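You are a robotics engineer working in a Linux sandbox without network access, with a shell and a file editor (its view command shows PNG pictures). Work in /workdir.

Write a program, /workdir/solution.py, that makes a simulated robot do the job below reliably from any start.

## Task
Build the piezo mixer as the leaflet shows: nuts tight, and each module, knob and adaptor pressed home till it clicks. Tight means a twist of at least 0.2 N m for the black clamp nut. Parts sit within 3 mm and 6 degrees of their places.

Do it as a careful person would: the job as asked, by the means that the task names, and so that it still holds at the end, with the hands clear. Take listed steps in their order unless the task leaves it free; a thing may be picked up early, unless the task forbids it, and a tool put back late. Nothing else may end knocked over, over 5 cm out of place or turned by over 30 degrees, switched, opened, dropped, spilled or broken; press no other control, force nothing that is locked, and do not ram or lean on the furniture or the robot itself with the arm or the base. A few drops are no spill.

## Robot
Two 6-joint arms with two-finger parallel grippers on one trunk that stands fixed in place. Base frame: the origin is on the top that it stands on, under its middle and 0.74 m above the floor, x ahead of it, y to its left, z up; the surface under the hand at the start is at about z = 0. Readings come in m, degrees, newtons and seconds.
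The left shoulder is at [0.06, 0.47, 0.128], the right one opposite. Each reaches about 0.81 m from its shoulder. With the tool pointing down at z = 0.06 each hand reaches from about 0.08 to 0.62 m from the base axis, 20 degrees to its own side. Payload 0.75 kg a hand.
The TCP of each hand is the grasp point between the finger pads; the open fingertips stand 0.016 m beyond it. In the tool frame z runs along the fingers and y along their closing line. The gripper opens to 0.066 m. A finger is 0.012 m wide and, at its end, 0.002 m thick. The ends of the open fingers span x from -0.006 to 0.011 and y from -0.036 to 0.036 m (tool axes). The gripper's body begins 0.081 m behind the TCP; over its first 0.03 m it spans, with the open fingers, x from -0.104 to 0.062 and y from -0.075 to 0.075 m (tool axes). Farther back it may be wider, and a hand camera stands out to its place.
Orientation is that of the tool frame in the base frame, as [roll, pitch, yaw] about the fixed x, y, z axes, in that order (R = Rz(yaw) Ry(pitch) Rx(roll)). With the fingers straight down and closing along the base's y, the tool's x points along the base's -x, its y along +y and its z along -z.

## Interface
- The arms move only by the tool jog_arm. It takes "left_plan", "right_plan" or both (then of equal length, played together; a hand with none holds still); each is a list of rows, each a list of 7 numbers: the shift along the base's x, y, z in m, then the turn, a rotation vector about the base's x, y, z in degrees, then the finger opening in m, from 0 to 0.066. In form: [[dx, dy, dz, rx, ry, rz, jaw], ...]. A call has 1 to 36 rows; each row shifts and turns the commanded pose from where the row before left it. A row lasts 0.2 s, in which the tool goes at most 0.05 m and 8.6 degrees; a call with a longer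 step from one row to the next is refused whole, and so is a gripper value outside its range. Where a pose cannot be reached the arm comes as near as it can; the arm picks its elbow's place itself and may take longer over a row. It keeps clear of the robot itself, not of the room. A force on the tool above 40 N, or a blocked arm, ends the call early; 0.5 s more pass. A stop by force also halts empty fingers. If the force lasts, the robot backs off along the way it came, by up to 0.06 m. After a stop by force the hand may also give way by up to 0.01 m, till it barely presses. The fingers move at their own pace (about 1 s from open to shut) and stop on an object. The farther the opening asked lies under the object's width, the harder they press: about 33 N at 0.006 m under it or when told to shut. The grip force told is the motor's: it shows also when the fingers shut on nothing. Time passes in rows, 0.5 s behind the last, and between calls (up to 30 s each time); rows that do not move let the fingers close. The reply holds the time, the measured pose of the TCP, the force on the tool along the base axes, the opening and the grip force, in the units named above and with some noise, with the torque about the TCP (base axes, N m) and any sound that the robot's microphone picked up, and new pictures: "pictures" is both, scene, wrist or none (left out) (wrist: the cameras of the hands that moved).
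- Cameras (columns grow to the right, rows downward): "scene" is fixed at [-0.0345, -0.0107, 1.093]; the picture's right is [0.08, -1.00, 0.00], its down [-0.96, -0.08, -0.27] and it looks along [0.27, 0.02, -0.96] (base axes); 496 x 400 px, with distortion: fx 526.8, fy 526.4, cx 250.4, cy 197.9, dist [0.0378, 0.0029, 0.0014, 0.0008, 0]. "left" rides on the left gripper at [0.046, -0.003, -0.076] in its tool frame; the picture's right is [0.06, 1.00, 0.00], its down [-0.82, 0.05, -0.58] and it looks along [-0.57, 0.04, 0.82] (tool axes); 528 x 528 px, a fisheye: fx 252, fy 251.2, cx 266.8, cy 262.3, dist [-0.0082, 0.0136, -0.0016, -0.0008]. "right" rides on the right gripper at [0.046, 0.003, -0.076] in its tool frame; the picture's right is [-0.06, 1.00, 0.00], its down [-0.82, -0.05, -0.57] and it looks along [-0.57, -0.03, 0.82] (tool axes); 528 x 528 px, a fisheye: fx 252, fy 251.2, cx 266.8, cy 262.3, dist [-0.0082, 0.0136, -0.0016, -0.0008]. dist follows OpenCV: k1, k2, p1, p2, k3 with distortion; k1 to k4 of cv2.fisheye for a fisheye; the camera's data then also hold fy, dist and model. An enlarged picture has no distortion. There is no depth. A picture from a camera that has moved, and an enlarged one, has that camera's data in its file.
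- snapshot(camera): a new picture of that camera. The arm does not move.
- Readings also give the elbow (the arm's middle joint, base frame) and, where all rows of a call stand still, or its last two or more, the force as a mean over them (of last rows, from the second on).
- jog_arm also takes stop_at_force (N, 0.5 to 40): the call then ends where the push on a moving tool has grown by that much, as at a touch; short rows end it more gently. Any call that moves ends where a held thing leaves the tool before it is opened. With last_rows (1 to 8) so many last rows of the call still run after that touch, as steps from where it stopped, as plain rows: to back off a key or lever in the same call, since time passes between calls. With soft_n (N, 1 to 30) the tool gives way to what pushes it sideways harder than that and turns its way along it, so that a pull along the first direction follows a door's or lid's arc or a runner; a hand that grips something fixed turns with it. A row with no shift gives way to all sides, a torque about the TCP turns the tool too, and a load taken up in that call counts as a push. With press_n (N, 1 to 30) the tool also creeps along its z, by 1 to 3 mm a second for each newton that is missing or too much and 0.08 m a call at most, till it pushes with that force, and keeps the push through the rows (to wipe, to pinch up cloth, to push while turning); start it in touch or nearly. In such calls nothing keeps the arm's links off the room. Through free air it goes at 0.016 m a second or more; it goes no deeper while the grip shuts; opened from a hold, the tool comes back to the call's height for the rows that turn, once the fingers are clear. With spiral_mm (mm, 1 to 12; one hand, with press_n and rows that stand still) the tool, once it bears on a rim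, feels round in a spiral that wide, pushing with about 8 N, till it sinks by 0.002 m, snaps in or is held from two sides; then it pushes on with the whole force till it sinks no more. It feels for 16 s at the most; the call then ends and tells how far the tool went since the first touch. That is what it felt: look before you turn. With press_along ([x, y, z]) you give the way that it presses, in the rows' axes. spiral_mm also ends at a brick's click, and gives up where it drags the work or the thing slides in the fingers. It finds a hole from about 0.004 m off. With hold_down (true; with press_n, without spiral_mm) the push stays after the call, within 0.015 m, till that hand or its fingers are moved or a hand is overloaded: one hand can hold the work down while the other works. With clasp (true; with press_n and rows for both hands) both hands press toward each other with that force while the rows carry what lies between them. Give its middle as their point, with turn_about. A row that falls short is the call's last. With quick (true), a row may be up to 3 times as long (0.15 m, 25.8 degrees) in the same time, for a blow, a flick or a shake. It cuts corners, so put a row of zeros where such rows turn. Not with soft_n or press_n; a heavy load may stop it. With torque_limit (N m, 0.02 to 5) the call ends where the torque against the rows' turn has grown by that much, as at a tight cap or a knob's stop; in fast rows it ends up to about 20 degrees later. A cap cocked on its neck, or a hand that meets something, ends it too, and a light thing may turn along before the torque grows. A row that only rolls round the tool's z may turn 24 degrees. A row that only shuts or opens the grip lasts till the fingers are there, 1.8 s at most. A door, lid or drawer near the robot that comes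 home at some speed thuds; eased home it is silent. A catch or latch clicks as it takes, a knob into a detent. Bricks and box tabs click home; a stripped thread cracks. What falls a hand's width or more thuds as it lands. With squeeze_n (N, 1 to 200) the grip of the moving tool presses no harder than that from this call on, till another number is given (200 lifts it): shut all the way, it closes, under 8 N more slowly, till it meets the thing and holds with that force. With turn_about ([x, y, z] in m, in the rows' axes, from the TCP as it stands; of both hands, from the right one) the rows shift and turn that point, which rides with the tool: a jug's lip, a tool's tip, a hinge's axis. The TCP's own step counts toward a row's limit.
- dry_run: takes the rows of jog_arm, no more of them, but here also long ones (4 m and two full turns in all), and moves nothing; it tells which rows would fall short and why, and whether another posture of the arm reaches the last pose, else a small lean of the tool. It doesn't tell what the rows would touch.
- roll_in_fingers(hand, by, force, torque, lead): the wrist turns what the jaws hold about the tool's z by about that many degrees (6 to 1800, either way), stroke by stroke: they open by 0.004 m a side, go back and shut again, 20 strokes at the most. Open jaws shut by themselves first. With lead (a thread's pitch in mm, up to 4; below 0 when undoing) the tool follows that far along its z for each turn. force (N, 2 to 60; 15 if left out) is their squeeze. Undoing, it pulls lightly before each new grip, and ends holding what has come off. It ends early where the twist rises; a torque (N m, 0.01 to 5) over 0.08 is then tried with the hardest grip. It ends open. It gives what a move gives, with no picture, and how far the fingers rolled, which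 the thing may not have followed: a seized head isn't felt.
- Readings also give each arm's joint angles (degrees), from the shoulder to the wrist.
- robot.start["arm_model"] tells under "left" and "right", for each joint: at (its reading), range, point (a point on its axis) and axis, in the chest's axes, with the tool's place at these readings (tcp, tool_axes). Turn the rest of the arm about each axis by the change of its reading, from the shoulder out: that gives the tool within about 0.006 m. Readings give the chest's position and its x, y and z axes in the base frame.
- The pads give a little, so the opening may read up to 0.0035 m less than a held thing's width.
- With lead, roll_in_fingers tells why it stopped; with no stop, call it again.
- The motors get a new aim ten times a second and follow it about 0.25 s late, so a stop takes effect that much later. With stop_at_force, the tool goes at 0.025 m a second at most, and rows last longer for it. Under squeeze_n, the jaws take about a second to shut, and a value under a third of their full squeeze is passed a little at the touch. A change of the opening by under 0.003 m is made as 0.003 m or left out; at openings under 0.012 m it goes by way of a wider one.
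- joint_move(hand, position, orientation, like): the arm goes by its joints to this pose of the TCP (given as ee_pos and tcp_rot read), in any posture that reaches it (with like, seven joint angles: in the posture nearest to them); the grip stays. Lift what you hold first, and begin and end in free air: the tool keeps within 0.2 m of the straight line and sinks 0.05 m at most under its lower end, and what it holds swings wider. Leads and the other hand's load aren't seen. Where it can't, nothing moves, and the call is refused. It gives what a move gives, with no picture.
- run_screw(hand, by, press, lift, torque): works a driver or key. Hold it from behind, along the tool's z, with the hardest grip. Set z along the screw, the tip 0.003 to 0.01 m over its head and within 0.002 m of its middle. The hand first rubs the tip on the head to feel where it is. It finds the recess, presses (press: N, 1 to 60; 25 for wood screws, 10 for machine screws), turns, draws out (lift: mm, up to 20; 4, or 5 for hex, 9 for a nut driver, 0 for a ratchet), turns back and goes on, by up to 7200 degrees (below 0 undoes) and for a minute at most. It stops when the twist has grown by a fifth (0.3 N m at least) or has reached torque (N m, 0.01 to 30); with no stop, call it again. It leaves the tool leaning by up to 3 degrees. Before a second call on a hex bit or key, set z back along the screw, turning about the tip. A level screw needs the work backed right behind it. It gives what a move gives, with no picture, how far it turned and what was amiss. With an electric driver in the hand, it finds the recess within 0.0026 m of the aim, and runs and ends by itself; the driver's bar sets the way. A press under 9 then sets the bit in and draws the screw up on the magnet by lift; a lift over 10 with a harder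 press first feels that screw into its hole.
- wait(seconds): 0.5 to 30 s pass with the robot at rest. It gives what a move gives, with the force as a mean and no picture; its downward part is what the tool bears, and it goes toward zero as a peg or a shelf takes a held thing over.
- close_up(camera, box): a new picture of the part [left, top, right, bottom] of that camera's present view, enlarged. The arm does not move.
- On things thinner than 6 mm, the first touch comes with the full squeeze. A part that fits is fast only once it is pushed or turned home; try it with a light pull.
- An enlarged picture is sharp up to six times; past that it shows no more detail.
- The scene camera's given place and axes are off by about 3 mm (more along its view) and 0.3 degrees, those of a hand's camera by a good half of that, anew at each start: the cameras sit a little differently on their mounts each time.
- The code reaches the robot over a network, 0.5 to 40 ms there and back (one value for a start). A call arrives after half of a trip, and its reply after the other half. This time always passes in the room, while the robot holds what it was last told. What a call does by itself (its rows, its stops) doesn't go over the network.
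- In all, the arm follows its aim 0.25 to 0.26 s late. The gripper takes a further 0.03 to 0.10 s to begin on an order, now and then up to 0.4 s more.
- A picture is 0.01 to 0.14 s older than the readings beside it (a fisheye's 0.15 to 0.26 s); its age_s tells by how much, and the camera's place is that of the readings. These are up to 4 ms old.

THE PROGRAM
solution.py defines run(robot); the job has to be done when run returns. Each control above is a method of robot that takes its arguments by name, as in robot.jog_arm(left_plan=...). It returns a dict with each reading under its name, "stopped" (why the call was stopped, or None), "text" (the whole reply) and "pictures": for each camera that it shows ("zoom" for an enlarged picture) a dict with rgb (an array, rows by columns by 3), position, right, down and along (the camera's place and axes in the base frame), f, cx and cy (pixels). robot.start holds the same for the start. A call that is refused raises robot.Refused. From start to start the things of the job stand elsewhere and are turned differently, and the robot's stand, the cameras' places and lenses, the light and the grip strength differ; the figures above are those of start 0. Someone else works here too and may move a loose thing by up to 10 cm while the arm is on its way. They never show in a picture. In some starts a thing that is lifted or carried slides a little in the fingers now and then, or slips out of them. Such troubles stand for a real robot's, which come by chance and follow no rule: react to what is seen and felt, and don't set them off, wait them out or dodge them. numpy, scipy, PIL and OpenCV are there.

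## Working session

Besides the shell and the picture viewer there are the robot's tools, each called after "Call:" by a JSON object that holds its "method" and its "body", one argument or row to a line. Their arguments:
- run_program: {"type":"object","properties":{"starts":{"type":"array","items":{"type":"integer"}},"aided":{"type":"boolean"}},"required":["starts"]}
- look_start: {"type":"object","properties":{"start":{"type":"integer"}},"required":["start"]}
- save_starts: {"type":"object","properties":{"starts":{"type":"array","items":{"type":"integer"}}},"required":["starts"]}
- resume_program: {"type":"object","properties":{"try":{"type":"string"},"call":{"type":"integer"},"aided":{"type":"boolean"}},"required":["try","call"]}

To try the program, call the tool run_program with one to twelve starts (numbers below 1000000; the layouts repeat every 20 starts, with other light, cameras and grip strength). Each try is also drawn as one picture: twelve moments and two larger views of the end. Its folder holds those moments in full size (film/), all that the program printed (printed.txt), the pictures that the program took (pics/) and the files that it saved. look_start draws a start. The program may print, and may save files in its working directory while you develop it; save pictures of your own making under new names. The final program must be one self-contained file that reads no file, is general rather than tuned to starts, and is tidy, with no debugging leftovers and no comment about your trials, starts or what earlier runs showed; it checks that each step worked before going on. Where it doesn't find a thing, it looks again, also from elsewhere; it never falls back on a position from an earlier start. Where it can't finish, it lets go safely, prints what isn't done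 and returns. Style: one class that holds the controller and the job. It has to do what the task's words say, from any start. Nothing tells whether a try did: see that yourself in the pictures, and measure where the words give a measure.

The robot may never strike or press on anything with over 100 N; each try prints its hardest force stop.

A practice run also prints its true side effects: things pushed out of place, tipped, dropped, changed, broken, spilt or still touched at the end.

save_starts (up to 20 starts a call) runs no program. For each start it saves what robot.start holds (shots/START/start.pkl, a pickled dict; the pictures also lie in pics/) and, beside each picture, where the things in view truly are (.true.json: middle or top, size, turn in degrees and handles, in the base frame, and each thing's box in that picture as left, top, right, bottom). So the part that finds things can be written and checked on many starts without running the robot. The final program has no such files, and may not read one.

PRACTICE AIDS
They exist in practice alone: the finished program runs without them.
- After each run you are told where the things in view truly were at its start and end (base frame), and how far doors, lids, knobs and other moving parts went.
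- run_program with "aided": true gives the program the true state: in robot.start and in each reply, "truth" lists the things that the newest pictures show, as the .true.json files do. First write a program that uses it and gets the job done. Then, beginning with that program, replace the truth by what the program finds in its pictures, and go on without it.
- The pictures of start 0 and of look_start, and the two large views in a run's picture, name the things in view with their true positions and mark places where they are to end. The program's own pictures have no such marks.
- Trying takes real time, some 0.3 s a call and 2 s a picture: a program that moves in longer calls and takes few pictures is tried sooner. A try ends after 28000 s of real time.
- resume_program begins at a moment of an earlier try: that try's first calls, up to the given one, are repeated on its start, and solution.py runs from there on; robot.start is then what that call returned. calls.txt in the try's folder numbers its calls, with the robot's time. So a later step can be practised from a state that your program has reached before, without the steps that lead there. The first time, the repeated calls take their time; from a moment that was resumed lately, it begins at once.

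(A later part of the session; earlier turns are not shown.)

```bash
cd /workdir && cat src/see.py && cat src/arm.py
```

```text
from ctl import *
#--
class Seeing(Control):

    # ------------------------------------------------------------ finding the parts

    def ground(self, start, direction):
        """Where a ray first meets the table or something fixed on it."""
        fixed = [(self.built, self.console), (MAT, self.mat)]
        hits = [cast(solid, carry(inverse(frame), start), direction[None] @ frame[:3, :3]).min()
                for solid, frame in fixed]
        return start + direction * min(*hits, start[2] / max(-direction[2], 1e-3))

    def in_the_way(self, view, at, but=None):
        """The things around a point that may hide what lies there."""
        return view.others + [(solid, frame) for solid, frame in self.things(but) if solid is not MAT
                              and distance(solid, carry(inverse(frame), [at]))[0] < 90]

    def identify(self, view, at, kind, reach):
        """The best fit of a part of some kind, however it lies, near a point."""
        others = self.in_the_way(view, at)
        floors = {round(self.ground(at + (dx, dy, 100), -Z)[2]) for dx in (-6, 6) for dy in (-6, 6)}
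        lies = [shifted(lie, (*at[:2], floor)) for floor in {min(floors), max(floors)} for lie in kind.lies]
        rough = self.search(view, kind.rough, lies, reach, [60, 60, 4, 12, 12, 12], others, 8)
        if not rough.share:
            return rough
        if kind is MODULE and rough.share > 0.3:
            pivot = pose(carry(rough.pose, kind.shape.middle))
            rolls = [pivot @ pose(turn=yaw * Z) @ pose(turn=roll * rough.pose[:3, 0]) @ inverse(pivot) @ rough.pose
                     for roll in range(-24, 25, 8) for yaw in (0, 180)]
            starts = [shifted(roll, rise * unit(view.pose[:3, 3] - at)) for roll in rolls for rise in (-6, 0, 6)]
            rough = best_of(rough, self.search(view, kind.rough, starts, 10, [10, 10, 4, 6, 6, 6], others))
        start = knob_way_up(view, rough.pose) if kind is KNOB else rough.pose
        return fit_edges([(view, others)], kind.shape, start, [5, 5, 3, 8, 8, 8], (4, 3, 2, 2))

    def note_colour(self, part, view, frame):
        if part.kind.painted:
            others = self.in_the_way(view, frame[:3, 3], part)
            tint = tint_of(painted_pixels(view, part.kind.shape, frame, part.kind.painted, others))
            part.tint = np.maximum(part.tint, tint)

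    def add_part(self, kind, fit):
        """Enter a part that was seen, unless a better find takes up its place."""
        middle = carry(fit.pose, [kind.shape.middle])
        rivals = [part for part in self.parts if distance(part.kind.shape, carry(inverse(part.pose), middle))[0] < 2
                  or distance(kind.shape, carry(inverse(fit.pose) @ part.pose, [part.kind.shape.middle]))[0] < 2]
        part = SimpleNamespace(kind=kind, pose=fit.pose, score=fit.score, tint=np.zeros(4),
                               width=0, misses=0, pushes=0, fast=False)
        if all(rival.score < fit.score for rival in rivals):
            self.parts = [other for other in self.parts if not any(other is rival for rival in rivals)] + [part]
        return part

    def nearest_arm(self, at):
        return min(self.arms.values(), key=lambda arm: np.linalg.norm(at - arm.shoulder) + 80 * arm.parked)

    def looks_at(self, at, radius):
        """Close pictures of a place from one side after another."""
        arm = self.nearest_arm(at)
        if arm.jaw < OPEN:
            self.set_jaw(arm, OPEN)
        for turn in np.roll((40, -40, -120, 120, 0, 180), -self.setbacks):
            if self.view_from_above(arm, at, 190, wrapped(heading(at - arm.shoulder) + turn), ahead=18):
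                yield self.picture(arm, at + radius * np.array([X, -X, Y, -Y]), 1.0)

    def examine(self, at, kinds):
        """Find out what lies near a point. A part counts if its shape fits the pictures from two sides."""
        looks = self.looks_at(at + 10 * Z, 10 + 1.3 * max(kind.shape.radius for kind in kinds))
        views, finds = [], []
        for view in itertools.islice(looks, 2):
            views.append(view)
            fits = [(kind, self.identify(view, at, kind, 6 + 0.75 * kind.shape.radius)) for kind in kinds]
            self.log('look', view, max(fits, key=lambda f: f[1].score)[1], fits, at)
            finds += [(kind, fit) for kind, fit in fits if fit.share > 0.52]
            if not finds:
                return
        verdicts = []
        for kind, fit in finds:
            fits = [fit]
            for view in views + views[::-1][1:]:
                fits.append(self.refine([view], kind.shape, fits[-1].pose, [2, 2, 2, 4, 4, 4], 3))
            shares, score = [fit.share for fit in fits[-2:]], fits[-2].score + fits[-1].score
            self.log('both', None, kind.name, np.round(shares, 2), [round(fit.score) for fit in fits[-2:]], fits[-1].pose[:3, 3], round(fits[-1].pose[2, 2], 2))
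            if len(views) == 2 and min(shares) > 0.55 and np.mean(shares) > 0.66 and score > 3.5 * kind.shape.radius:
                verdicts.append((score, kind, fits[-2:]))
        if verdicts:
            score, kind, fits = max(verdicts, key=lambda verdict: verdict[0])
            part = self.add_part(kind, SimpleNamespace(pose=max(fits, key=lambda fit: fit.score).pose, score=score))
            for view, fit in zip(views, fits[::-1]):
                self.note_colour(part, view, fit.pose)
                self.log('found', view, fit, part)

    def sights(self, view, on_console=False):
        """The places in a picture from above that show something not accounted for."""
        skip = (MAT, LEAFLET, self.built) if on_console else (MAT, LEAFLET)
        unknown = lambda: free_mask(view, [thing for thing in self.things() if not any(thing[0] is s for s in skip)], 10)
        free = free_mask(view, view.others, 2) * free_mask(view, [(LEAFLET, self.leaflet)], 15)
        corners = corner_map(view, free * unknown(), 5)
        for _ in range(40):
            row, column = np.unravel_index(corners.argmax(), corners.shape)
            if corners[row, column] < 0.13:
                break
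            cv2.circle(corners, (int(column), int(row)), 10, 0, -1)
            ray = view.pose[:3, :3] @ rays(view, (column, row))[0]
            at = self.ground(view.pose[:3, 3], ray)
            if (-90 < at[0] < 680 and abs(at[1]) < 550 and angle_between(ray, -Z) < 42
                    and all(np.linalg.norm(at - other) > 14 for other in self.examined)):
                self.examined.append(at)
                yield at
                corners *= unknown()

    def find_long(self, solid, guess):
        """Look for the bar or the rack at a pose, and then all around it."""
        arm = self.nearest_arm(guess[:3, 3])
        for away, reach, turn in ((250, 25, 6), (300, 110, 30)):
            self.view_from_above(arm, guess[:3, 3], away, ahead=10)
            view = self.picture(arm, carry(guess, solid.edges[:, :3]), 1.2) if reach < 30 else self.picture(arm)
            fit = self.search(view, solid, [guess @ pose(turn=yaw * Z) for yaw in range(-turn, turn + 1, 3)], reach,
                              [reach, reach, 1.5, 0.5, 0.5, 4], [(self.built, self.console)])
            self.log('middle', view, fit, solid)
            if self.sure(fit, 0.6 if solid is BAR.shape else 0.5):
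                return fit
        return NO_FIT

    def find_bar(self):
        fit = self.find_long(BAR.shape, self.console @ pose((124, 0, -17.5)))
        if fit.share:
            self.add_part(BAR, fit)

    def find_rack(self):
        """Find the rack; the adaptors that are known to stand in it go with it."""
        fit = self.find_long(RACK, self.rack)
        if fit.share:
            for part in self.parts:
                if part.kind is ADAPTOR and distance(RACK, carry(inverse(self.rack), [part.pose[:3, 3]]))[0] < 4:
                    part.pose = fit.pose @ inverse(self.rack) @ part.pose
            self.rack = fit.pose

    def stations(self, wide):
        """The places over which the cameras are held to search the table, and by which hand."""
        far = self.mat[0, 3] + 150
        rows = [(x, 280) for x in np.linspace(far, 80, 3)]
        if wide:
            rows = [(x, y) for x in np.linspace(40, far + 60, 4) for y in (110, 400)]
        return [(arm, np.array([x, y * arm.sign, 10])) for arm in self.arms.values() for x, y in rows]

    def survey(self):
        views = []
        for arm in self.arms.values():
            self.calibrate(arm)
            views += [self.picture(arm) for other, place in self.stations(False)
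                      if other is arm and self.view_from_above(arm, place, 330)]
        self.rack = self.console @ pose((-125, 0, -7.5))
        for y in RACK_HOLES:
            self.add_part(ADAPTOR, SimpleNamespace(pose=self.rack @ pose(y * Y), score=0))
        self.find_rack()
        self.find_bar()
        fit = fit_edges([(view, view.others) for view in views], LEAFLET, self.leaflet, [12, 15, 1, 0.3, 3, 2],
                        np.geomspace(22, 2, 9))
        self.leaflet = fit.pose
        for view in views: self.log('leaflet', view, fit)
        for view in views[::-1]:
            for at in self.sights(view):
                self.examine(at, (MODULE, KNOB, NUT))

    def look_into(self, kind, socket):
        """Enter the part that stands in a seat or in the rack, if there is one."""
        for view in itertools.islice(self.looks_at(socket[:3, 3] + 15 * Z, 10 + 1.3 * kind.shape.radius), 2):
            fit = self.fit_in_socket([view], kind, socket)
            self.log('socket', view, fit, SimpleNamespace(kind=kind, pose=socket, tint=np.zeros(4)))
            if self.sure(fit, 0.65):
                return self.note_colour(self.add_part(kind, fit), view, fit.pose)

    def hunt(self, kind):
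        """Search until each empty seat of a kind has its part, beginning where one went missing."""
        near = (self.console[:3, 3] if self.last_seen is None else self.last_seen) * (1, 1, 0) + 10 * Z
        self.last_seen, self.examined = None, []
        if np.linalg.norm(near[:2] - self.console[:2, 3]) < 160:
            self.console = self.find_console(self.nearest_arm(near))
        sockets = [self.console @ seat for seat in self.unfilled[kind.name].values()]
        if kind is BAR:
            self.find_bar()
        if kind is ADAPTOR:
            self.find_rack()
            sockets += [self.rack @ pose(y * Y) for y in RACK_HOLES]
        for socket in sorted(sockets, key=lambda socket: np.linalg.norm(socket[:3, 3] - near)):
            close = np.linalg.norm(socket[:2, 3] - near[:2]) < 20 + 40 * self.setbacks
            taken = any(np.linalg.norm((part.pose - socket)[:2, 3]) < 6 for part in self.needed(kind))
            if close and not taken and self.lacking(kind):
                self.look_into(kind, socket)
        kinds = [kind] + [other for other in (MODULE, KNOB, NUT) if other is not kind and self.unfilled[other.name]]
        by_distance = lambda places: sorted(places, key=lambda place: np.linalg.norm(place[1] - near))
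        places = [(self.nearest_arm(near), near), *by_distance(self.stations(False)), *by_distance(self.stations(True))]
        for arm, place in places:
            if not self.lacking(kind):
                return
            if self.view_from_above(arm, place, 300, (0, 40, -40)[self.setbacks % 3]):
                self.set_jaw(arm, OPEN)
                view = self.picture(arm)
                self.log('hunt', view, NO_FIT)
                passes = (False, True)[:1 + (np.linalg.norm(place - self.console[:3, 3]) < 220)]
                for at in itertools.chain(*(self.sights(view, on_console) for on_console in passes)):
                    self.examine(at, kinds)
                    if not self.lacking(kind):
                        return

    # ------------------------------------------------------------ looking closely

    def details(self, arm, kind, frame, margin=1.3):
        """Enlarged pictures of a part; of a long one, its ends and its middle."""
        points = carry(frame, kind.rough.edges[:, :3])
        if kind is not BAR:
            return [self.picture(arm, points, margin)]
        pieces = [points[np.abs(kind.rough.edges[:, 1] - y) < 30] for y in (-100, 0, 100)]
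        camera = inverse(arm.pose @ arm.mount)
        return [self.picture(arm, piece, margin) for piece in pieces
                if in_picture(arm.lens, project(arm.lens, carry(camera, piece)), 12).mean() > 0.3]

    def refine(self, views, solid, start, spread, reach, but=None, axes=np.eye(4)):
        """Fit a shape near a pose. Bevels give false fits along the line of sight, so it is tried at three depths."""
        sights = [(view, self.in_the_way(view, start[:3, 3], but)) for view in views]
        ray = carry(start, solid.middle) - views[-1].pose[:3, 3]
        pixels = reach * views[-1].focal[0] / np.linalg.norm(ray)
        fit = fit_edges(sights, solid, start, spread, np.geomspace(max(pixels, 4), 2.5, 6), start, axes)
        return best_of(fit, *(fit_edges(sights, solid, shifted(fit.pose, depth * unit(ray)), spread, (5, 4, 3, 2.5), start, axes)
                              for depth in (-2, 2)))

    def scan(self, views, part, frames, spread, axes=np.eye(4)):
        """Fit a part wherever its outline matches best around some poses, at one depth after another."""
        solid, view, back = part.kind.shape, views[-1], inverse(views[-1].pose)
        sights = [(view, self.in_the_way(view, part.pose[:3, 3], part)) for view in views]
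        others = [(other, back @ frame) for other, frame in sights[-1][1]]
        ray = carry(part.pose, solid.middle) - view.pose[:3, 3]
        pixels = 8 * view.focal[0] / np.linalg.norm(ray)
        best = NO_FIT
        for depth in range(-10, 11, 2):
            matches = [match for frame in frames for match in slide_edges(
                view, solid, back @ shifted(frame, depth * unit(ray)), others, pixels, 2, 1)]
            if matches:
                start = view.pose @ max(matches, key=lambda match: match[0])[1]
                best = best_of(best, fit_edges(sights, solid, start, spread, (7, 5, 4, 3, 2.5), start, axes))
        return best

    def fit_near(self, views, part):
        """Fit a part that another hand, or this one from elsewhere, may have seen some millimetres off."""
        fit = self.refine(views, part.kind.shape, part.pose, [4, 4, 3, 3, 3, 5], 5, part)
        fit = best_of(fit, self.scan(views, part, [part.pose, pose(part.pose[:3, 3], fit.pose[:3, :3])], [3, 3, 3, 3, 3, 5]))
        return self.refine(views, part.kind.shape, fit.pose, [1, 1, 0.7, 0.7, 0.7, 1], 1, part)

    def fit_in_socket(self, views, kind, socket, but=None):
        """Fit a part that stands in its seat or in the rack, however deep."""
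        return best_of(*(self.refine(views, kind.shape, socket @ pose(height * Z), [0.8, 0.8, 3, 1.5, 1.5, 1], 2, but)
                         for height in np.arange(-4, kind.entry, 4)))

    def fit_held(self, views, part, tool):
        """Fit a held part where it was in the fingers, or where it may have slid or swung between their pads."""
        solid, pads, down = part.kind.shape, tool @ pose(10 * Z), unit(tool[2, :3] * (-1, 0, -1))
        still = best_of(*(self.refine(views, solid, shifted(part.pose, side * tool[:3, 1]), [1, 0.7, 1, 0.4, 1, 0.4], 1.5,
                                      part, tool) for side in (0, -1.3, 1.3)))
        starts = [pads @ pose(slide * down, swing * Y) @ inverse(pads) @ still.pose
                  for slide, swing in ((0, 0), (4, 0), (8, 0), (3, 8), (3, -8))]
        loose = [4, 0.7, 4, 0.5, 8, 0.5]
        slid = best_of(*(self.refine(views, solid, start, loose, 2.5, part, tool) for start in starts),
                       self.scan(views, part, [part.pose], loose, tool))
        self.log('held', views[-1], slid if slid.score > 1.15 * still.score else still, part, still, slid)
        return slid if slid.score > 1.15 * still.score else still

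    def check_hold(self, arm):
        """Learn how a held part sits in the fingers; tells how far it has slid, or None if it is not to be seen."""
        part = arm.held
        views = self.details(arm, part.kind, part.pose, 1.25)
        fit = self.fit_held(views, part, arm.pose)
        if not self.sure(fit, 0.5):
            return None
        change = offset(part.pose, fit.pose)
        part.pose, arm.hold = fit.pose, inverse(fit.pose) @ arm.pose
        self.note_colour(part, views[-1], part.pose)
        return np.abs(change).max()

    def check_console(self, arm, seat):
        """Learn where the console stands as this hand sees it from here."""
        at = carry(self.console, seat[:3, 3] * (1, 1, 0))
        view = self.picture(arm, at + [(x, y, 0) for x in (-50, 50) for y in (-50, 50)], 1.0)
        around, start = moved(self.built, -seat[:3, 3]), self.console @ seat
        fit = fit_edges([(view, view.others + self.loose())], around, start, [3, 3, 1.5, 0.3, 0.3, 1])
        if fit.share < 0.6:
            wider = self.search(view, around, [start @ pose(turn=yaw * Z) for yaw in (0, -3, 3)], 20,
                                [15, 15, 1.5, 0.3, 0.3, 3], self.loose())
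            fit = wider if wider.score > 1.2 * fit.score else fit
        self.log('console', view, fit, around, start)
        if not self.sure(fit, 0.45):
            self.console = self.find_console(arm)
            raise Setback("the console was not where it had been")
        self.console = fit.pose @ inverse(seat)
from geo import *
#--
# ---------------------------------------------------------------- arms

STIFFNESS = np.array([3.15, 4.9, 6.9, 1.09, 3.4, 0.6])     # N m for each degree that a joint is held back
FINEST = np.array([0.08, 0.2, 0.12, 0.15, 0.15, 0.2])      # joint steps too small to be worth turning back for
RUN_UP = np.array([0.3, -0.7, -0.8, -0.6, 1.2, 0.4])       # joint steps back to where a fine move sets out from
STRIDE = np.array([2, 2, 1.5, 1, 1, 1]) / 6.5              # rows of a call for each degree of a joint
OPEN, SPARES = 66.0, (14, 10, 7)                          # the jaws' widest, and their play around a part
APPROACH, LIFT = 45.0, 50.0                               # a part is neared along the fingers and lifted straight up


def read_pose(reply, side):
    turn = Rotation.from_euler("xyz", reply[side + "_tcp_rot"], degrees=True).as_matrix()
    return pose(1000 * np.array(reply[side + "_ee_pos"]), turn)


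def arm_of(start, side):
    """The build and the state of one arm."""
    model = start["arm_model"][side]
    points = 1000 * np.array(model["point"])
    upper, ranges = points[3] - points[1], np.delete(np.array(model["range"]), 2, axis=0)
    lens = view_of(start["pictures"][side])
    read = read_pose(start, side)
    out = np.cross(model["axis"][1], Z)
    arm = SimpleNamespace(
        side=side, sign=1 if side == "left" else -1,
        shoulder=points[1] + 1000 * np.array(start["chest position"]),
        lengths=np.linalg.norm([upper, points[5] - points[3], 1000 * np.array(model["tcp"]) - points[5]], axis=1),
        crook=np.degrees(np.arctan2(upper @ out, upper[2])) - model["at"][1],
        low=np.maximum(ranges[:, 0] + 6, [-180, -180, 20, -120, 18, -180]), high=ranges[:, 1] - 6,
        lens=lens, mount=inverse(read) @ lens.pose,
        error=np.zeros(12), fixes=[], read=read, pose=read,
        jaw=OPEN, gap=OPEN, force=np.zeros(3), twist=0.0, held=None, hold=None, parked=False)
    rebase(arm)
    return arm


def rebase(arm):
    """Take the commanded pose to be the one that holds the arm where it is."""
    arm.aim, arm.meant, arm.way, arm.bias = arm.read, joints(arm, arm.read), np.zeros(6), np.zeros(6)
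    arm.bias = shortfall(command(arm), arm.read)


def links(arm, q):
    """The frames at the shoulder, the elbow, the wrist and the TCP for joint angles q."""
    shoulder = pose(arm.shoulder, q[0] * Z)
    elbow = shoulder @ pose(turn=(q[1] + arm.crook) * Y) @ pose(arm.lengths[0] * Z, (q[2] - arm.crook) * Y)
    wrist = elbow @ pose(arm.lengths[1] * Z, q[3] * Z)
    return shoulder, elbow, wrist, wrist @ pose(turn=q[4] * Y) @ pose(arm.lengths[2] * Z, q[5] * Z)


def joints(arm, tool):
    """Joint angles for a pose of the TCP, or an array of poses; beyond its reach the arm is taken as stretched."""
    upper, fore, hand = arm.lengths
    x, y, z = np.moveaxis(tool[..., :3, 3] - hand * tool[..., :3, 2] - arm.shoulder, -1, 0)
    swing = np.arctan2(y, x)
    bend = np.arccos(np.clip((x * x + y * y + z * z - upper ** 2 - fore ** 2) / (2 * upper * fore), -1, 1))
    lean = np.arctan2(np.hypot(x, y), z) - np.arctan2(fore * np.sin(bend), upper + fore * np.cos(bend))
    tx, ty, up = np.moveaxis(tool[..., :3, :3], (-2, -1), (0, 1))
    out, side = np.cos(swing) * tx + np.sin(swing) * ty, np.cos(swing) * ty - np.sin(swing) * tx
    down = np.cos(lean + bend) * out - np.sin(lean + bend) * up
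    ahead = np.sin(lean + bend) * out + np.cos(lean + bend) * up
    wrist = np.arctan2(side[2], down[2]), np.arccos(np.clip(ahead[2], -1, 1)), np.arctan2(ahead[1], -ahead[0])
    return np.degrees(np.stack([swing, lean, bend, *wrist], axis=-1)) + arm.crook * np.array([0, -1, 1, 0, 0, 0])


def command(arm, lead=0):
    """The commanded pose under which the soft joints come to the angles that they are meant to have.

    They sag under the arm's weight, and friction holds each one back from the way that it last went.
    """
    upper, fore = np.sin(np.radians(arm.meant[1] + np.array([arm.crook, arm.meant[2]])))
    weight = upper + 0.55 * fore
    sag = np.array([0, 0.2 + 1.05 * weight, 0.7 * fore - 0.3, 0, 0, 0])
    friction = np.array([0.15, 0.48 + 0.62 * weight, 0.4, 0.13, 0.16, 0.13])
    return shifted(links(arm, arm.meant - sag + arm.way * friction + lead)[3] @ pose(turn=arm.bias[3:]), arm.bias[:3])


def shortfall(have, want):
    """What a pose lacks of another: a shift along the base's axes and a turn about its own."""
    return np.r_[(want - have)[:3, 3], offset(have, want)[3:]]


def intended(arm):
    """Where the TCP would truly be if the joints had done as they were meant to."""
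    return links(arm, arm.meant + arm.error[:6])[3]


def leverage(arm, q, point):
    """The joints' torques (N m) for each newton along x, y and z at a point that rides with the tool."""
    local = carry(inverse(links(arm, q)[3]), point)
    return np.array([carry(links(arm, q + nudge)[3], local) - point for nudge in 0.01 * np.eye(6)]) / np.radians(10)


def true_pose(arm, read, error):
    return links(arm, joints(arm, read) + error[:6])[3]


def true_camera(arm, read, camera, error):
    """Where a hand's camera truly is, given the joints' offsets and the error of its mount."""
    return true_pose(arm, read, error) @ pose(error[6:9], error[9:]) @ inverse(read) @ camera


def slack(arm, tool):
    """How far, in degrees, the joints stay inside their working range at a pose; negative if out of it."""
    q = joints(arm, tool)
    return np.minimum(q - arm.low, arm.high - q).min(axis=-1)


def tilt_of(tool):
    """How far the fingers are from pointing straight down."""
    return np.degrees(np.arccos(np.clip(-tool[..., 2, 2], -1, 1)))


def strain(arm, tools):
    """How awkward it is to work at each of some poses, coming and going included; infinite if out of reach."""
    least = np.min([slack(arm, t) for t in (tools, tools @ pose(-APPROACH * Z), pose(LIFT * Z) @ tools)], axis=0)
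    cost = (np.maximum(15 - least, 0) / 5) ** 2 + (tilt_of(tools) / 40) ** 2 + (joints(arm, tools)[..., 5] / 150) ** 2
    return np.where((least > 1) & (tilt_of(tools) < 56) & (np.abs(tools[..., 2, 1]) < 0.7), cost, np.inf)


def cramp_of(room):
    """How awkward it is to work with so little room."""
    return np.where(room > -3, (np.maximum(7 - room, 0) / 2.5) ** 2 + 25 * np.maximum(-room, 0), np.inf)


def hand_pose(at, yaw=0.0, lean=0.0):
    """Fingers down at a point. At yaw 0 they close along y; lean turns them about their closing line."""
    return pose(at, yaw * Z) @ pose(turn=(180 + lean) * Y)


def between(start, end, pace, swing):
    """Poses on the straight way from one to another, at most a pace and a swing apart."""
    way = shortfall(start, end)
    count = int(max(np.linalg.norm(way[:3]) / pace, np.linalg.norm(way[3:]) / swing)) + 1
    return [shifted(start @ pose(turn=t * way[3:]), t * way[:3]) for t in np.arange(1, count + 1) / count]
```

```bash
cd /workdir && cat src/geo.py; cat tmp/ed.py; cat tmp/lg.sh
```

```text
import functools
import itertools
from types import SimpleNamespace

import cv2
import numpy as np
from scipy.optimize import least_squares
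from scipy.spatial.transform import Rotation

# ---------------------------------------------------------------- poses
# Lengths are in mm and angles in degrees; a pose is a 4 x 4 matrix.

X, Y, Z = np.eye(3)


def unit(v):
    return v / np.maximum(np.linalg.norm(v, axis=-1, keepdims=True), 1e-12)


def pose(at=(0, 0, 0), turn=(0, 0, 0)):
    """The pose at a point, turned by a rotation vector or a rotation matrix."""
    result = np.eye(4)
    turn = np.asarray(turn, float)
    result[:3, :3] = turn if turn.ndim == 2 else cv2.Rodrigues(np.radians(turn))[0]
    result[:3, 3] = at
    return result


def inverse(frame):
    return pose(-frame[:3, :3].T @ frame[:3, 3], frame[:3, :3].T)


def carry(frame, points):
    return np.asarray(points, float) @ frame[:3, :3].T + frame[:3, 3]


def shifted(frame, by):
    return pose(frame[:3, 3] + by, frame[:3, :3])


def turn_of(frame):
    return Rotation.from_matrix(frame[:3, :3]).as_rotvec(degrees=True)


def offset(start, end):
    """Shift and turn from one pose to another, in the axes of the first."""
    step = inverse(start) @ end
    return np.r_[step[:3, 3], turn_of(step)]


def angle_between(a, b):
    return np.degrees(np.arccos(np.clip(unit(a) @ unit(b), -1, 1)))


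def heading(v):
    return np.degrees(np.arctan2(v[1], v[0]))


def wrapped(angle):
    return (angle + 180) % 360 - 180


# ---------------------------------------------------------------- cameras

def view_of(picture):
    """A picture with its lens and its camera's pose as the robot reads it."""
    axes = np.column_stack([picture["right"], picture["down"], picture["along"]])
    u, _, vt = np.linalg.svd(axes)
    return SimpleNamespace(
        rgb=picture["rgb"],
        soft=cv2.GaussianBlur(picture["rgb"].astype(np.float32), (0, 0), 0.9),
        size=np.array(picture["rgb"].shape[1::-1]),
        focal=np.array([picture["f"], picture.get("fy", picture["f"])]),
        centre=np.array([picture["cx"], picture["cy"]]),
        dist=list(picture["dist"]) if picture.get("model") == "fisheye" else None,
        pose=pose(1000 * np.asarray(picture["position"]), u @ vt),
        ridges={})


def project(view, points):
    """Pixels of points given in the camera's frame."""
    flat, depth = points[:, :2], points[:, 2:]
    if view.dist:
        radius = np.maximum(np.linalg.norm(flat, axis=1, keepdims=True), 1e-9)
        theta = np.arctan2(radius, depth)
        flat = flat / radius * theta * np.polyval([*view.dist[::-1], 1], np.minimum(theta, 1.3) ** 2)
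    else:
        flat = flat / np.maximum(depth, 1e-3)
    return flat * view.focal + view.centre


def rays(view, pixels):
    """Unit directions, in the camera's frame, of pixels."""
    aim = np.asarray(pixels, float).reshape(-1, 2)
    flat = (aim - view.centre) / view.focal
    if not view.dist:
        return unit(np.column_stack([flat, np.ones(len(flat))]))
    for _ in range(4):
        theta = np.linalg.norm(flat, axis=1, keepdims=True)
        result = np.hstack([flat * np.sinc(theta / np.pi), np.cos(theta)])
        flat = flat + (aim - project(view, result)) / view.focal
    return result


def in_picture(view, pixels, margin=4):
    inside = np.all((pixels > margin) & (pixels < view.size - 1 - margin), axis=1)
    if view.dist:
        inside &= np.linalg.norm((pixels - view.centre) / view.focal, axis=1) < 1.04
    return inside


def sample(image, pixels):
    """Interpolated values of an image at an array of pixels."""
    grid = pixels.reshape(len(pixels), -1, 2).astype(np.float32)
    values = cv2.remap(image, grid, None, cv2.INTER_LINEAR, borderMode=cv2.BORDER_REPLICATE)
    return values.reshape(pixels.shape[:-1] + image.shape[2:])


# ---------------------------------------------------------------- shapes

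def line_points(a, b, step):
    a, b = np.array(a, float), np.array(b, float)
    count = max(1, round(np.linalg.norm(b - a) / step))
    return np.hstack([a + np.outer((np.arange(count) + 0.5) / count, b - a), np.tile(unit(b - a), (count, 1))])


def frame_points(x0, x1, y0, y1, z, step):
    corners = [(x0, y0, z), (x1, y0, z), (x1, y1, z), (x0, y1, z)]
    return np.vstack([line_points(corners[i - 1], corners[i], step) for i in range(4)])


def ring_points(x, y, radius, z, step):
    angles = np.linspace(0, 2 * np.pi, max(10, round(2 * np.pi * radius / step)), endpoint=False)
    c, s, zero = np.cos(angles), np.sin(angles), np.zeros(len(angles))
    return np.column_stack([x + radius * c, y + radius * s, z + zero, -s, c, zero])


def shape(step, boxes=(), rods=(), frames=(), rings=()):
    """A solid of boxes (x0, x1, y0, y1, z0, z1) and upright rods (x, y, radius, z0, z1).

    Its edges, and the frames and rings drawn on it, are sampled as points with tangents.
    """
    edges = [frame_points(*frame, step) for frame in frames] + [ring_points(*ring, step) for ring in rings]
    for x0, x1, y0, y1, z0, z1 in boxes:
        edges += [frame_points(x0, x1, y0, y1, z, step) for z in (z0, z1)]
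        edges += [line_points((x, y, z0), (x, y, z1), step) for x in (x0, x1) for y in (y0, y1)]
    for x, y, radius, z0, z1 in rods:
        edges += [ring_points(x, y, radius, z, step) for z in (z0, z1)]
    return solid_of(step, np.array(boxes, float).reshape(-1, 3, 2), list(rods), np.vstack(edges))


def solid_of(step, boxes, rods, edges):
    low, high = edges[:, :3].min(axis=0), edges[:, :3].max(axis=0)
    return SimpleNamespace(step=step, boxes=boxes, rods=rods, edges=edges,
                           low=low, high=high, middle=(low + high) / 2, radius=np.linalg.norm(high - low) / 2)


def moved(solid, by):
    rods = [rod + np.array([by[0], by[1], 0, by[2], by[2]]) for rod in solid.rods]
    return solid_of(solid.step, solid.boxes + by[:, None], rods, solid.edges + np.r_[by, 0, 0, 0])


def joined(first, second):
    return solid_of(first.step, np.vstack([first.boxes, second.boxes]), first.rods + second.rods,
                    np.vstack([first.edges, second.edges]))


def distance(solid, points):
    """How far each point, given in a shape's frame, lies outside it; negative inside."""
    beyond = [np.abs(points - box.mean(axis=1)) - (box[:, 1] - box[:, 0]) / 2 for box in solid.boxes]
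    beyond += [np.column_stack([np.hypot(points[:, 0] - x, points[:, 1] - y) - radius,
                                np.abs(points[:, 2] - (z0 + z1) / 2) - (z1 - z0) / 2])
               for x, y, radius, z0, z1 in solid.rods]
    return np.min([np.linalg.norm(np.maximum(b, 0), axis=1) + np.minimum(b.max(axis=1), 0) for b in beyond], axis=0)


def clearance(balls, things, least=30.0):
    """The smallest gap between balls (x, y, z, radius) and (shape, pose) pairs, if it is under the least so far."""
    for solid, frame in things:
        points = (balls[:, :3] - frame[:3, 3]) @ frame[:3, :3]
        near = np.maximum(solid.low - points, points - solid.high).max(axis=1) - balls[:, 3] < max(least, 0)
        if near.any():
            least = min(least, (distance(solid, points[near]) - balls[near, 3]).min())
    return least


def cast(solid, eye, directions, shrink=0.0):
    """For each piece of a shape and each ray from the eye: how many direction lengths away it is hit."""
    d = np.where(np.abs(directions) < 1e-9, 1e-9, directions)
    hits = []
    for box in solid.boxes:
        a, b = (box[:, 0] + shrink - eye) / d, (box[:, 1] - shrink - eye) / d
        near, far = np.minimum(a, b).max(axis=1), np.maximum(a, b).min(axis=1)
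        hits.append(np.where((near < far) & (near > 0), near, np.inf))
    for x, y, radius, z0, z1 in solid.rods:
        away = eye[:2] - (x, y)
        square = (d[:, :2] ** 2).sum(axis=1)
        middle = -(d[:, :2] @ away) / square
        half = np.sqrt(np.maximum(middle ** 2 - (away @ away - (radius - shrink) ** 2) / square, 0))
        a, b = (z0 + shrink - eye[2]) / d[:, 2], (z1 - shrink - eye[2]) / d[:, 2]
        near, far = np.maximum(middle - half, np.minimum(a, b)), np.minimum(middle + half, np.maximum(a, b))
        hits.append(np.where((near < far) & (near > 0), near, np.inf))
    return np.array(hits)


def covered(others, points, shrink=0.0):
    """Which points of the camera's frame lie behind one of the (shape, pose in that frame) pairs."""
    result = np.zeros(len(points), bool)
    for solid, frame in others:
        middle = carry(frame, solid.middle)
        nearest = np.clip(points @ middle / (points * points).sum(axis=1), 0, 1)[:, None] * points
        near = np.linalg.norm(nearest - middle, axis=1) < solid.radius + 2 * abs(shrink)
        if near.any():
            result[near] |= cast(solid, inverse(frame)[:3, 3], points[near] @ frame[:3, :3], shrink).min(axis=0) < 1
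    return result


def visible_edges(view, solid, frame, others=()):
    """The edge samples that the camera sees of a shape whose pose in the camera's frame is given."""
    eye = inverse(frame)[:3, 3]
    edges = [solid.edges]
    for x, y, radius, z0, z1 in solid.rods:
        away = eye[:2] - (x, y)
        if np.linalg.norm(away) > 1.2 * radius:
            spread = np.arccos(radius / np.linalg.norm(away))
            for angle in np.arctan2(away[1], away[0]) + np.array([-spread, spread]):
                foot = (x + radius * np.cos(angle), y + radius * np.sin(angle))
                edges.append(line_points((*foot, z0), (*foot, z1), solid.step))
    edges = np.vstack(edges)
    edges = edges[in_picture(view, project(view, carry(frame, edges[:, :3])))]
    edges = edges[cast(solid, eye, edges[:, :3] - eye, 0.03).min(axis=0) > 1]
    return edges[~covered(others, carry(frame, edges[:, :3]), -1.0)]


def free_mask(view, things, margin):
    """Which pixels of a picture show none of the (shape, pose) pairs, each grown by a margin."""
    width, height = view.size // 3
    pixels = np.dstack(np.meshgrid(np.arange(width), np.arange(height))).reshape(-1, 2) * 3 + 1
    points = 1000 * rays(view, pixels)
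    back = inverse(view.pose)
    free = in_picture(view, pixels) & (points[:, 2] > 580)
    free[free] = ~covered([(s, back @ f) for s, f in things], points[free], -margin)
    return cv2.resize(free.reshape(height, width).astype(np.float32), tuple(view.size.tolist()))


def edge_pixels(view, frame, edges):
    """Pixels and image normals of edge samples."""
    pixels = project(view, carry(frame, edges[:, :3]))
    along = unit(project(view, carry(frame, edges[:, :3] + 0.1 * edges[:, 3:])) - pixels)
    return pixels, along[:, ::-1] * (1, -1)


# ---------------------------------------------------------------- fitting shapes to pictures

def solitude(frame, edges, cell):
    """Weights under which edge samples that fall on one another in the picture count only once."""
    cells = np.floor(unit(carry(frame, edges[:, :3]))[:, :2] * np.linalg.norm(carry(frame, edges[0, :3])) / cell) @ (1, 1e4)
    _, which, count = np.unique(cells, return_inverse=True, return_counts=True)
    return 1 / count[which]


def find_edges(view, pixels, normals, reach):
    """How far along each normal the picture's edge lies, and how clear it is (0 to 1)."""
    steps = np.arange(-np.ceil(reach) - 2, np.ceil(reach) + 3)
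    line = pixels[:, None] + steps[:, None] * normals[:, None]
    along = 1.5 * normals[:, None, ::-1] * (1, -1)
    profile = (sample(view.soft, line) + sample(view.soft, line + along) + sample(view.soft, line - along)) / 3
    slope = np.linalg.norm(profile[:, 2:] - profile[:, :-2], axis=2) / 2
    before, here, after = slope[:, :-2], slope[:, 1:-1], slope[:, 2:]
    steps = steps[2:-2]
    clear = np.where((here >= before) & (here > after), here ** 2 / (here ** 2 + 16), 0)
    pick = np.arange(len(pixels)), np.argmax(
        clear * (here + 1) ** 0.2 * np.exp(-0.8 * (steps / reach) ** 2), axis=1)
    bend = np.minimum(before[pick] - 2 * here[pick] + after[pick], -1e-6)
    return steps[pick[1]] + np.clip((before[pick] - after[pick]) / (2 * bend), -0.5, 0.5), clear[pick]


def fit_edges(sights, solid, start, spread, reaches=(10, 7, 5, 3.5, 2.5, 2), anchor=None, axes=np.eye(4)):
    """Move a shape until its edges lie on those in the pictures.

    sights are (view, things in the way), all in the frame of start, the shape's pose to begin with.
    spread tells how far the result may be from the anchor, by shift and turn along the axes of a pose.
    The result holds the pose, the share of the visible edges that were found, and a score.
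    """
    frame, anchor = start, start if anchor is None else anchor
    axes = np.kron(np.eye(2), axes[:3, :3].T @ start[:3, :3])
    stiffness = axes.T @ np.diag(1 / np.asarray(spread, float) ** 2) @ axes
    for reach in reaches:
        rows = []
        for view, others in sights:
            back = inverse(view.pose)
            local = back @ frame
            edges = visible_edges(view, solid, local, [(s, back @ f) for s, f in others])
            if len(edges) < 6:
                continue
            pixels, normals = edge_pixels(view, local, edges)
            pull = np.column_stack([((project(view, carry(local, edges[:, :3] + 0.01 * axis)) - pixels)
                                     * normals).sum(axis=1) / 0.01 for axis in (X, Y, Z)])
            noise = np.maximum(0.2 * np.linalg.norm(pull, axis=1), 0.5)
            rows.append(np.column_stack([pull, np.radians(np.cross(edges[:, :3], pull)), noise,
                                         *find_edges(view, pixels, normals, reach),
                                         solitude(local, edges, max(solid.step, 1.5)), normals]))
        if not rows:
            return SimpleNamespace(pose=start, share=0.0, score=0.0)
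        table = np.vstack(rows)
        slope, (noise, gap, clear, alone), normals = table[:, :6], table[:, 6:10].T, table[:, 10:]
        drawn = offset(frame, anchor)
        step = np.zeros(6)
        for scale in np.maximum(reach * np.array([0.8, 0.4, 0.25, 0.2]), 0.8):
            weight = alone * clear / (1 + ((gap - slope @ step) / scale) ** 2) ** 2
            weight *= min(1, 40 * len(rows) / (weight.sum() + 1e-6)) / np.maximum(noise, scale / 2) ** 2
            step = np.linalg.solve(slope.T @ (weight[:, None] * slope) + stiffness,
                                   slope.T @ (weight * gap) + stiffness @ drawn)
        frame = frame @ pose(step[:3], step[3:])
    found = np.minimum(2 * clear, 1) * np.exp(-0.5 * ((gap - slope @ step) / np.maximum(0.8 * noise, 1)) ** 2)
    facing = alone * (normals @ unit(np.array([(1, 0), (1, 1), (0, 1), (-1, 1)], float)).T).T ** 4
    weakest = ((facing @ found + 1) / (facing.sum(axis=1) + 2)).min()
    share = (alone @ found / alone.sum() + weakest) / 2
    return SimpleNamespace(pose=frame, share=share, score=max(solid.step, 1.5) * alone.sum() * share ** 3)


def gradients(image):
    """The products xx, xy and yy of an image's slopes, summed over its colours."""
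    gx, gy = (cv2.Sobel(image, cv2.CV_32F, *order, scale=1 / 8) for order in ((1, 0), (0, 1)))
    return (gx * gx).sum(axis=2), (gx * gy).sum(axis=2), (gy * gy).sum(axis=2)


def corner_map(view, mask, size):
    """How strongly edges of more than one direction meet around each pixel, counting those in the mask."""
    xx, xy, yy = gradients(view.soft)
    weight = mask / (xx + yy + 60)
    xx, xy, yy = (cv2.GaussianBlur(product * weight, (0, 0), size) for product in (xx, xy, yy))
    return (xx + yy) / 2 - np.hypot((xx - yy) / 2, xy)


def ridge_maps(view, shrink):
    """How clearly an edge runs through each pixel of the shrunken picture, for eight directions."""
    if shrink not in view.ridges:
        small = cv2.resize(view.soft, None, fx=1 / shrink, fy=1 / shrink, interpolation=cv2.INTER_AREA)
        xx, xy, yy = gradients(small)
        maps = []
        for angle in np.arange(8) * np.pi / 4:
            lead = np.maximum((xx - yy) * np.float32(np.cos(angle)) + xy * np.float32(2 * np.sin(angle)), 0)
            maps.append(cv2.GaussianBlur(lead / (xx + yy + 25), (0, 0), 0.8))
        view.ridges[shrink] = np.array(maps)
    return view.ridges[shrink]


def slide_edges(view, solid, frame, others, reach, shrink, keep=3):
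    """The best few (score, pose) found by sliding a shape's outline over the picture by up to reach pixels."""
    edges = visible_edges(view, solid, frame, others)
    if len(edges) < 6:
        return []
    edges = edges[::1 + len(edges) // 400]
    pixels, normals = edge_pixels(view, frame, edges)
    span = int(np.ceil(reach / shrink))
    maps = np.pad(ridge_maps(view, shrink), ((0, 0), (span, span + 1), (span, span + 1)))
    cells = np.round((pixels + 0.5) / shrink - 0.5).astype(int)
    bins = np.round(np.arctan2(normals[:, 1], normals[:, 0]) / (np.pi / 8)).astype(int) % 8
    score = np.zeros((2 * span + 1, 2 * span + 1), np.float32)
    weights = solitude(frame, edges, max(solid.step, 3))
    weights = weights / np.sqrt(np.bincount(bins // 2, weights)[bins // 2] + 3)
    for (u, v), direction, weight in zip(cells, bins, (weights / weights.sum()).astype(np.float32)):
        score += weight * maps[direction, v:v + 2 * span + 1, u:u + 2 * span + 1]
    rows, columns = np.nonzero(score == cv2.dilate(score, np.ones((5, 5))))
    middle = pixels.mean(axis=0)
    found = []
    for i in np.argsort(-score[rows, columns])[:keep]:
        before, after = rays(view, [middle, middle + shrink * (np.array([columns[i], rows[i]]) - span)])
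        pivot = carry(frame, edges[:, :3]).mean(axis=0)
        moved = pose(turn=unit(np.cross(before, after)) * angle_between(before, after))
        found.append((score[rows[i], columns[i]], shifted(frame, carry(moved, pivot) - pivot)))
    return found


def painted_pixels(view, solid, frame, pieces, others):
    """The colours of the pixels at which the camera sees certain pieces of a shape."""
    back = inverse(view.pose)
    local = back @ frame
    outline = project(view, carry(local, solid.edges[:, :3]))
    pixels = np.dstack(np.meshgrid(*np.linspace(outline.min(axis=0), outline.max(axis=0), 60).T)).reshape(-1, 2)
    directions = rays(view, pixels)
    hits = cast(solid, inverse(local)[:3, 3], directions @ local[:3, :3], 0.6)
    depth = hits.min(axis=0)
    seen = in_picture(view, pixels) & np.isfinite(depth) & np.isin(hits.argmin(axis=0), pieces)
    seen[seen] = ~covered([(s, back @ f) for s, f in others], directions[seen] * depth[seen, None], -1.5)
    return sample(view.soft, pixels)[seen]


def level(view, frame, like):
    """A pose moved along the camera's line of sight to the height of another."""
    ray = frame[:3, 3] - view.pose[:3, 3]
    return shifted(frame, ray * (like[2, 3] - frame[2, 3]) / min(ray[2], -0.3 * np.linalg.norm(ray)))


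NO_FIT = SimpleNamespace(pose=None, share=0.0, score=0.0)


def best_of(*fits):
    return max(fits, key=lambda fit: fit.score, default=NO_FIT)


# ---------------------------------------------------------------- planning

def cheapest_way(cost, toll):
    """The cheapest chain of moves from rest 0 to rest 1, if each costs a toll and cost[rest, hold] at both ends.

    Gives the total and the (rest, hold) pairs at the ends of the moves, or None.
    """
    left = np.where(np.arange(len(cost)) == 1, 0, np.inf)
    for _ in range(5):
        onward = (cost[1:] + left[1:, None]).min(axis=0)
        left = np.minimum(left, (cost + onward).min(axis=1) + toll)
    if np.isinf(left[0]):
        return None
    rest, ends = 0, []
    while rest != 1:
        hold = (cost[rest] + onward).argmin()
        ends.append((rest, hold))
        rest = 1 + (cost[1:, hold] + left[1:]).argmin()
        ends.append((rest, hold))
    return left[0], ends
def sub(f,a,b,n=1):
    f='/workdir/src/'+f if '/' not in f else f
    s=open(f).read(); assert s.count(a)>=1,(f,a); open(f,'w').write(s.replace(a,b) if n==0 else s.replace(a,b,n))
def cut(f,a,b,new):
    f='/workdir/src/'+f if '/' not in f else f
    s=open(f).read(); i=s.index(a); j=s.index(b,i) if b else len(s); open(f,'w').write(s[:i]+new+s[j:])
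#!/bin/bash
# lg.sh RUN FROM TO [pattern]
awk -v a=$2 -v b=$3 '{ if (match($0,/^\[[0-9]+\]/)) n=substr($0,2,RLENGTH-2)+0; if (n>=a && n<=b) print }' /workdir/runs/$1/log.txt | grep -v "== check\|${5:-zzzz}" | grep -- "${4:-.}" | sed 's/  */ /g; s/\[ /[/g' | cut -c1-${W:-190}
```

```bash
cd /workdir && ls runs | tail -14; for r in $(ls runs | grep ^038); do echo "== $r"; grep -E "twist|stroke|home.*(True|False)" runs/$r/log.txt | awk '/twist/{printf "%s ", $3} /stroke/{printf "| S%s:%s:%s ", $3,$4,$5} /home/{if(f){print ""; f=0}} /stroke/{f=1}' | cut -c1-420; done
```

```text
036_start13
037_start13
038_start200
038_start202
038_start205
038_start206
038_start207
038_start208
038_start211
038_start213
038_start214
038_start215
038_start218
038_start219
== 038_start200
| SFalse:160:0.07 | SFalse:160:0.0 | SFalse:160:0.04 | SFalse:160:0.03 | SFalse:160:0.04 | SFalse:160:0.0 | STrue:112:-0.2 0.3 0.4 0.47 
| SFalse:160:0.03 | SFalse:160:0.01 
== 038_start202
| SFalse:160:0.02 | SFalse:160:0.03 | SFalse:160:0.04 | SFalse:160:0.01 | SFalse:160:0.03 | SFalse:160:0.01 | STrue:102:-0.19 0.22 0.35 0.39 
| SFalse:160:0.03 | SFalse:160:0.04 | SFalse:160:0.05 | SFalse:160:0.05 | SFalse:160:0.04 | SFalse:160:0.0 | STrue:104:-0.23 0.33 0.2 0.15 0.44 
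== 038_start205
| SFalse:160:0.05 | SFalse:160:0.05 | SFalse:160:0.04 | SFalse:160:0.05 | SFalse:160:0.07 | SFalse:160:0.04 | SFalse:160:0.11 | STrue:-134:-0.19 0.32 0.44 
| SFalse:160:0.05 | SFalse:160:0.02 | SFalse:160:0.06 | SFalse:160:0.02 | SFalse:160:0.02 | SFalse:160:0.03 | STrue:105:-0.22 0.31 0.36 
== 038_start206
| SFalse:160:0.06 | SFalse:160:0.07 | SFalse:160:0.04 | SFalse:160:0.0 | SFalse:160:0.04 | SFalse:160:0.03 | STrue:103:-0.18 0.32 0.44 
| SFalse:160:0.05 | SFalse:160:0.0 | SFalse:160:0.01 | SFalse:160:-0.01 | SFalse:160:0.04 | SFalse:160:0.02 | STrue:99:-0.2 0.22 0.36 0.39 
== 038_start207
| SFalse:160:0.08 | SFalse:160:0.08 | SFalse:160:0.06 | SFalse:160:0.06 | SFalse:160:0.04 | SFalse:160:0.03 | STrue:102:-0.1 0.24 0.28 0.39 0.22 0.26 0.07 0.15 | STrue:-157:-0.19 0.38 0.31 
| SFalse:160:0.08 | SFalse:160:0.03 | SFalse:160:0.03 | SFalse:160:0.04 | SFalse:160:0.04 | SFalse:160:0.03 | STrue:103:-0.21 0.19 0.14 0.34 0.32 
== 038_start208
| SFalse:160:-0.03 | SFalse:160:-0.01 | SFalse:160:0.02 | SFalse:160:0.05 | SFalse:160:0.03 | SFalse:160:0.01 | STrue:103:-0.16 0.15 0.22 0.4 0.31 
| SFalse:160:-0.01 | SFalse:160:0.02 | SFalse:160:0.02 | SFalse:160:0.01 | SFalse:160:0.01 | SFalse:160:0.05 | STrue:104:-0.13 0.27 0.1 0.26 0.4 0.28 0.14 0.3 | STrue:-156:-0.36 0.19 0.43 0.1 0.26 -0.06 0.15 | STrue:-149:-0.26 0.14 0.43 0.31 
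== 038_start211
| SFalse:160:0.08 | SFalse:160:0.02 | SFalse:160:0.03 | SFalse:160:0.07 | SFalse:160:0.03 | SFalse:160:0.06 | STrue:104:-0.12 0.26 0.31 0.38 
| SFalse:160:0.0 | SFalse:160:0.0 | SFalse:160:0.04 | SFalse:160:0.05 | SFalse:160:0.02 | SFalse:160:0.03 | STrue:113:-0.2 0.23 0.36 0.39 
== 038_start213
| SFalse:160:0.0 | SFalse:160:0.01 | SFalse:160:0.02 | SFalse:160:0.03 | SFalse:160:0.0 | SFalse:160:0.05 | STrue:104:-0.17 0.41 0.35 
| SFalse:160:0.03 | SFalse:160:-0.02 | SFalse:160:0.03 | SFalse:160:0.02 | SFalse:160:0.03 | SFalse:160:-0.02 | STrue:100:-0.1 0.23 0.28 0.39 0.5 
== 038_start214
| SFalse:160:0.03 | SFalse:160:0.04 | SFalse:160:0.05 | SFalse:160:0.05 | SFalse:160:0.06 | SFalse:160:0.05 | STrue:100:-0.16 0.28 0.34 0.49 
| SFalse:160:0.04 | SFalse:160:0.04 | SFalse:160:0.05 | SFalse:160:0.05 | SFalse:160:0.06 | SFalse:160:0.04 | STrue:106:-0.23 0.43 0.57 
== 038_start215
| SFalse:160:0.04 | SFalse:160:0.05 | SFalse:160:0.03 | SFalse:160:0.01 | SFalse:160:0.02 | SFalse:160:0.04 | STrue:105:-0.17 0.38 0.24 0.22 0.44 
| SFalse:160:0.02 | SFalse:160:0.04 | SFalse:160:-0.01 | SFalse:160:0.04 | SFalse:160:0.0 | SFalse:160:0.0 | STrue:105:-0.16 0.17 0.28 0.38 0.46 
== 038_start218
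== 038_start219
| SFalse:160:0.04 | SFalse:160:0.03 | SFalse:160:0.04 | SFalse:160:0.08 | SFalse:160:0.04 | SFalse:160:0.06 | STrue:113:-0.16 0.28 0.38 0.43 
| SFalse:160:0.05 | SFalse:160:0.04 | SFalse:160:0.04 | SFalse:160:0.05 | SFalse:160:0.02 | SFalse:160:0.03 | STrue:103:-0.16 0.32 0.42 
```

```bash
cd /workdir && grep -n "Trying" runs/038_start211/log.txt; grep -n -B8 -A12 "stopped: " runs/038_start211/log.txt | grep -v "== check" | sed 's/  */ /g; s/\[ /[/g' | cut -c1-220 | head -60
```

```text
475:Trying again: the left hand stopped: stopped in row 4 (left hand): the force on the tool passed its limit at 43 N (the readings are from after the stop); the commanded pose is now the measured one.
480:Trying again: the knob is not to be seen in the fingers.
467-[871] held blue knob 0.86/72 [326.3 -75.2 73.7] tilt 0 yaw 75 d [-0.15 0. -0.48 -0.02 0.01 0. ] 0.86/72 0.87/73
468-[872] console 0.65 [0.14 0.14 -0.41 0.12 0.39 -0.07]
469-[880] over [1.46 -0.36 0.07 0.04 0.13 0.2 ] F [0.3 -0.4 1.6] gap 18.0
470-[881] in [1.53 0.04 -4.19 0.19 0.22 -0.17] F [1.8 -0.6 4.2] gap 18.0
471-[882] jog_arm {'press_n': 9, 'press_along': [0, 0, -1], 'spiral_mm': 3} the left tool went since the first touch: [0.0006, -0.0002, -0.0041] | stopped in row 8 (left hand): it sank and bears again, or is held from tw
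472-[882] spiral [2.34 -0.13 -4.27 -0.31 3.03 -0.55] F [-3.5 5.9 -4.2] gap 17.8
473-[889] jog_arm {} heard: snap
474-[890] jog_arm {} stops so far: 1, the hardest at 43 N | stopped in row 4 (left hand): the force on the tool passed its limit at 43 N (the readings are from after the stop); the commanded pose is now the measured one
475:Trying again: the left hand stopped: stopped in row 4 (left hand): the force on the tool passed its limit at 43 N (the readings are from after the stop); the commanded pose is now the measured one.
476-[891] jog_arm {} heard: pop | stops so far: 1, the hardest at 43 N
478-[891] move blue knob left w19 tilt 12->10 cost 21 blue
479-[894] held blue knob 0.46/12 [328.3 -76.9 91. ] tilt 11 yaw -166 d [0.13 2.77 -1.64 11.91 -0.63 0.02] 0.33/4 0.46/12
480-Trying again: the knob is not to be seen in the fingers.
482-[894] move blue knob left w19 tilt 9->10 cost 25 [109.4 71.8 0. ] tilt 0 yaw -165
483-[897] held blue knob 0.51/12 [106.9 71. 59.2] tilt 7 yaw -165 d [0.02 -0.32 10.62 6.37 3.66 -0.01] 0.24/2 0.51/12
485-[897] move blue knob left w19 tilt 10->17 cost 56 blue
486-[900] held blue knob 0.91/78 [329.9 -74.6 97.1] tilt 5 yaw -16 d [0.42 -0.09 -3.05 -5.12 -0.1 0.01] 0.53/14 0.91/78
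```

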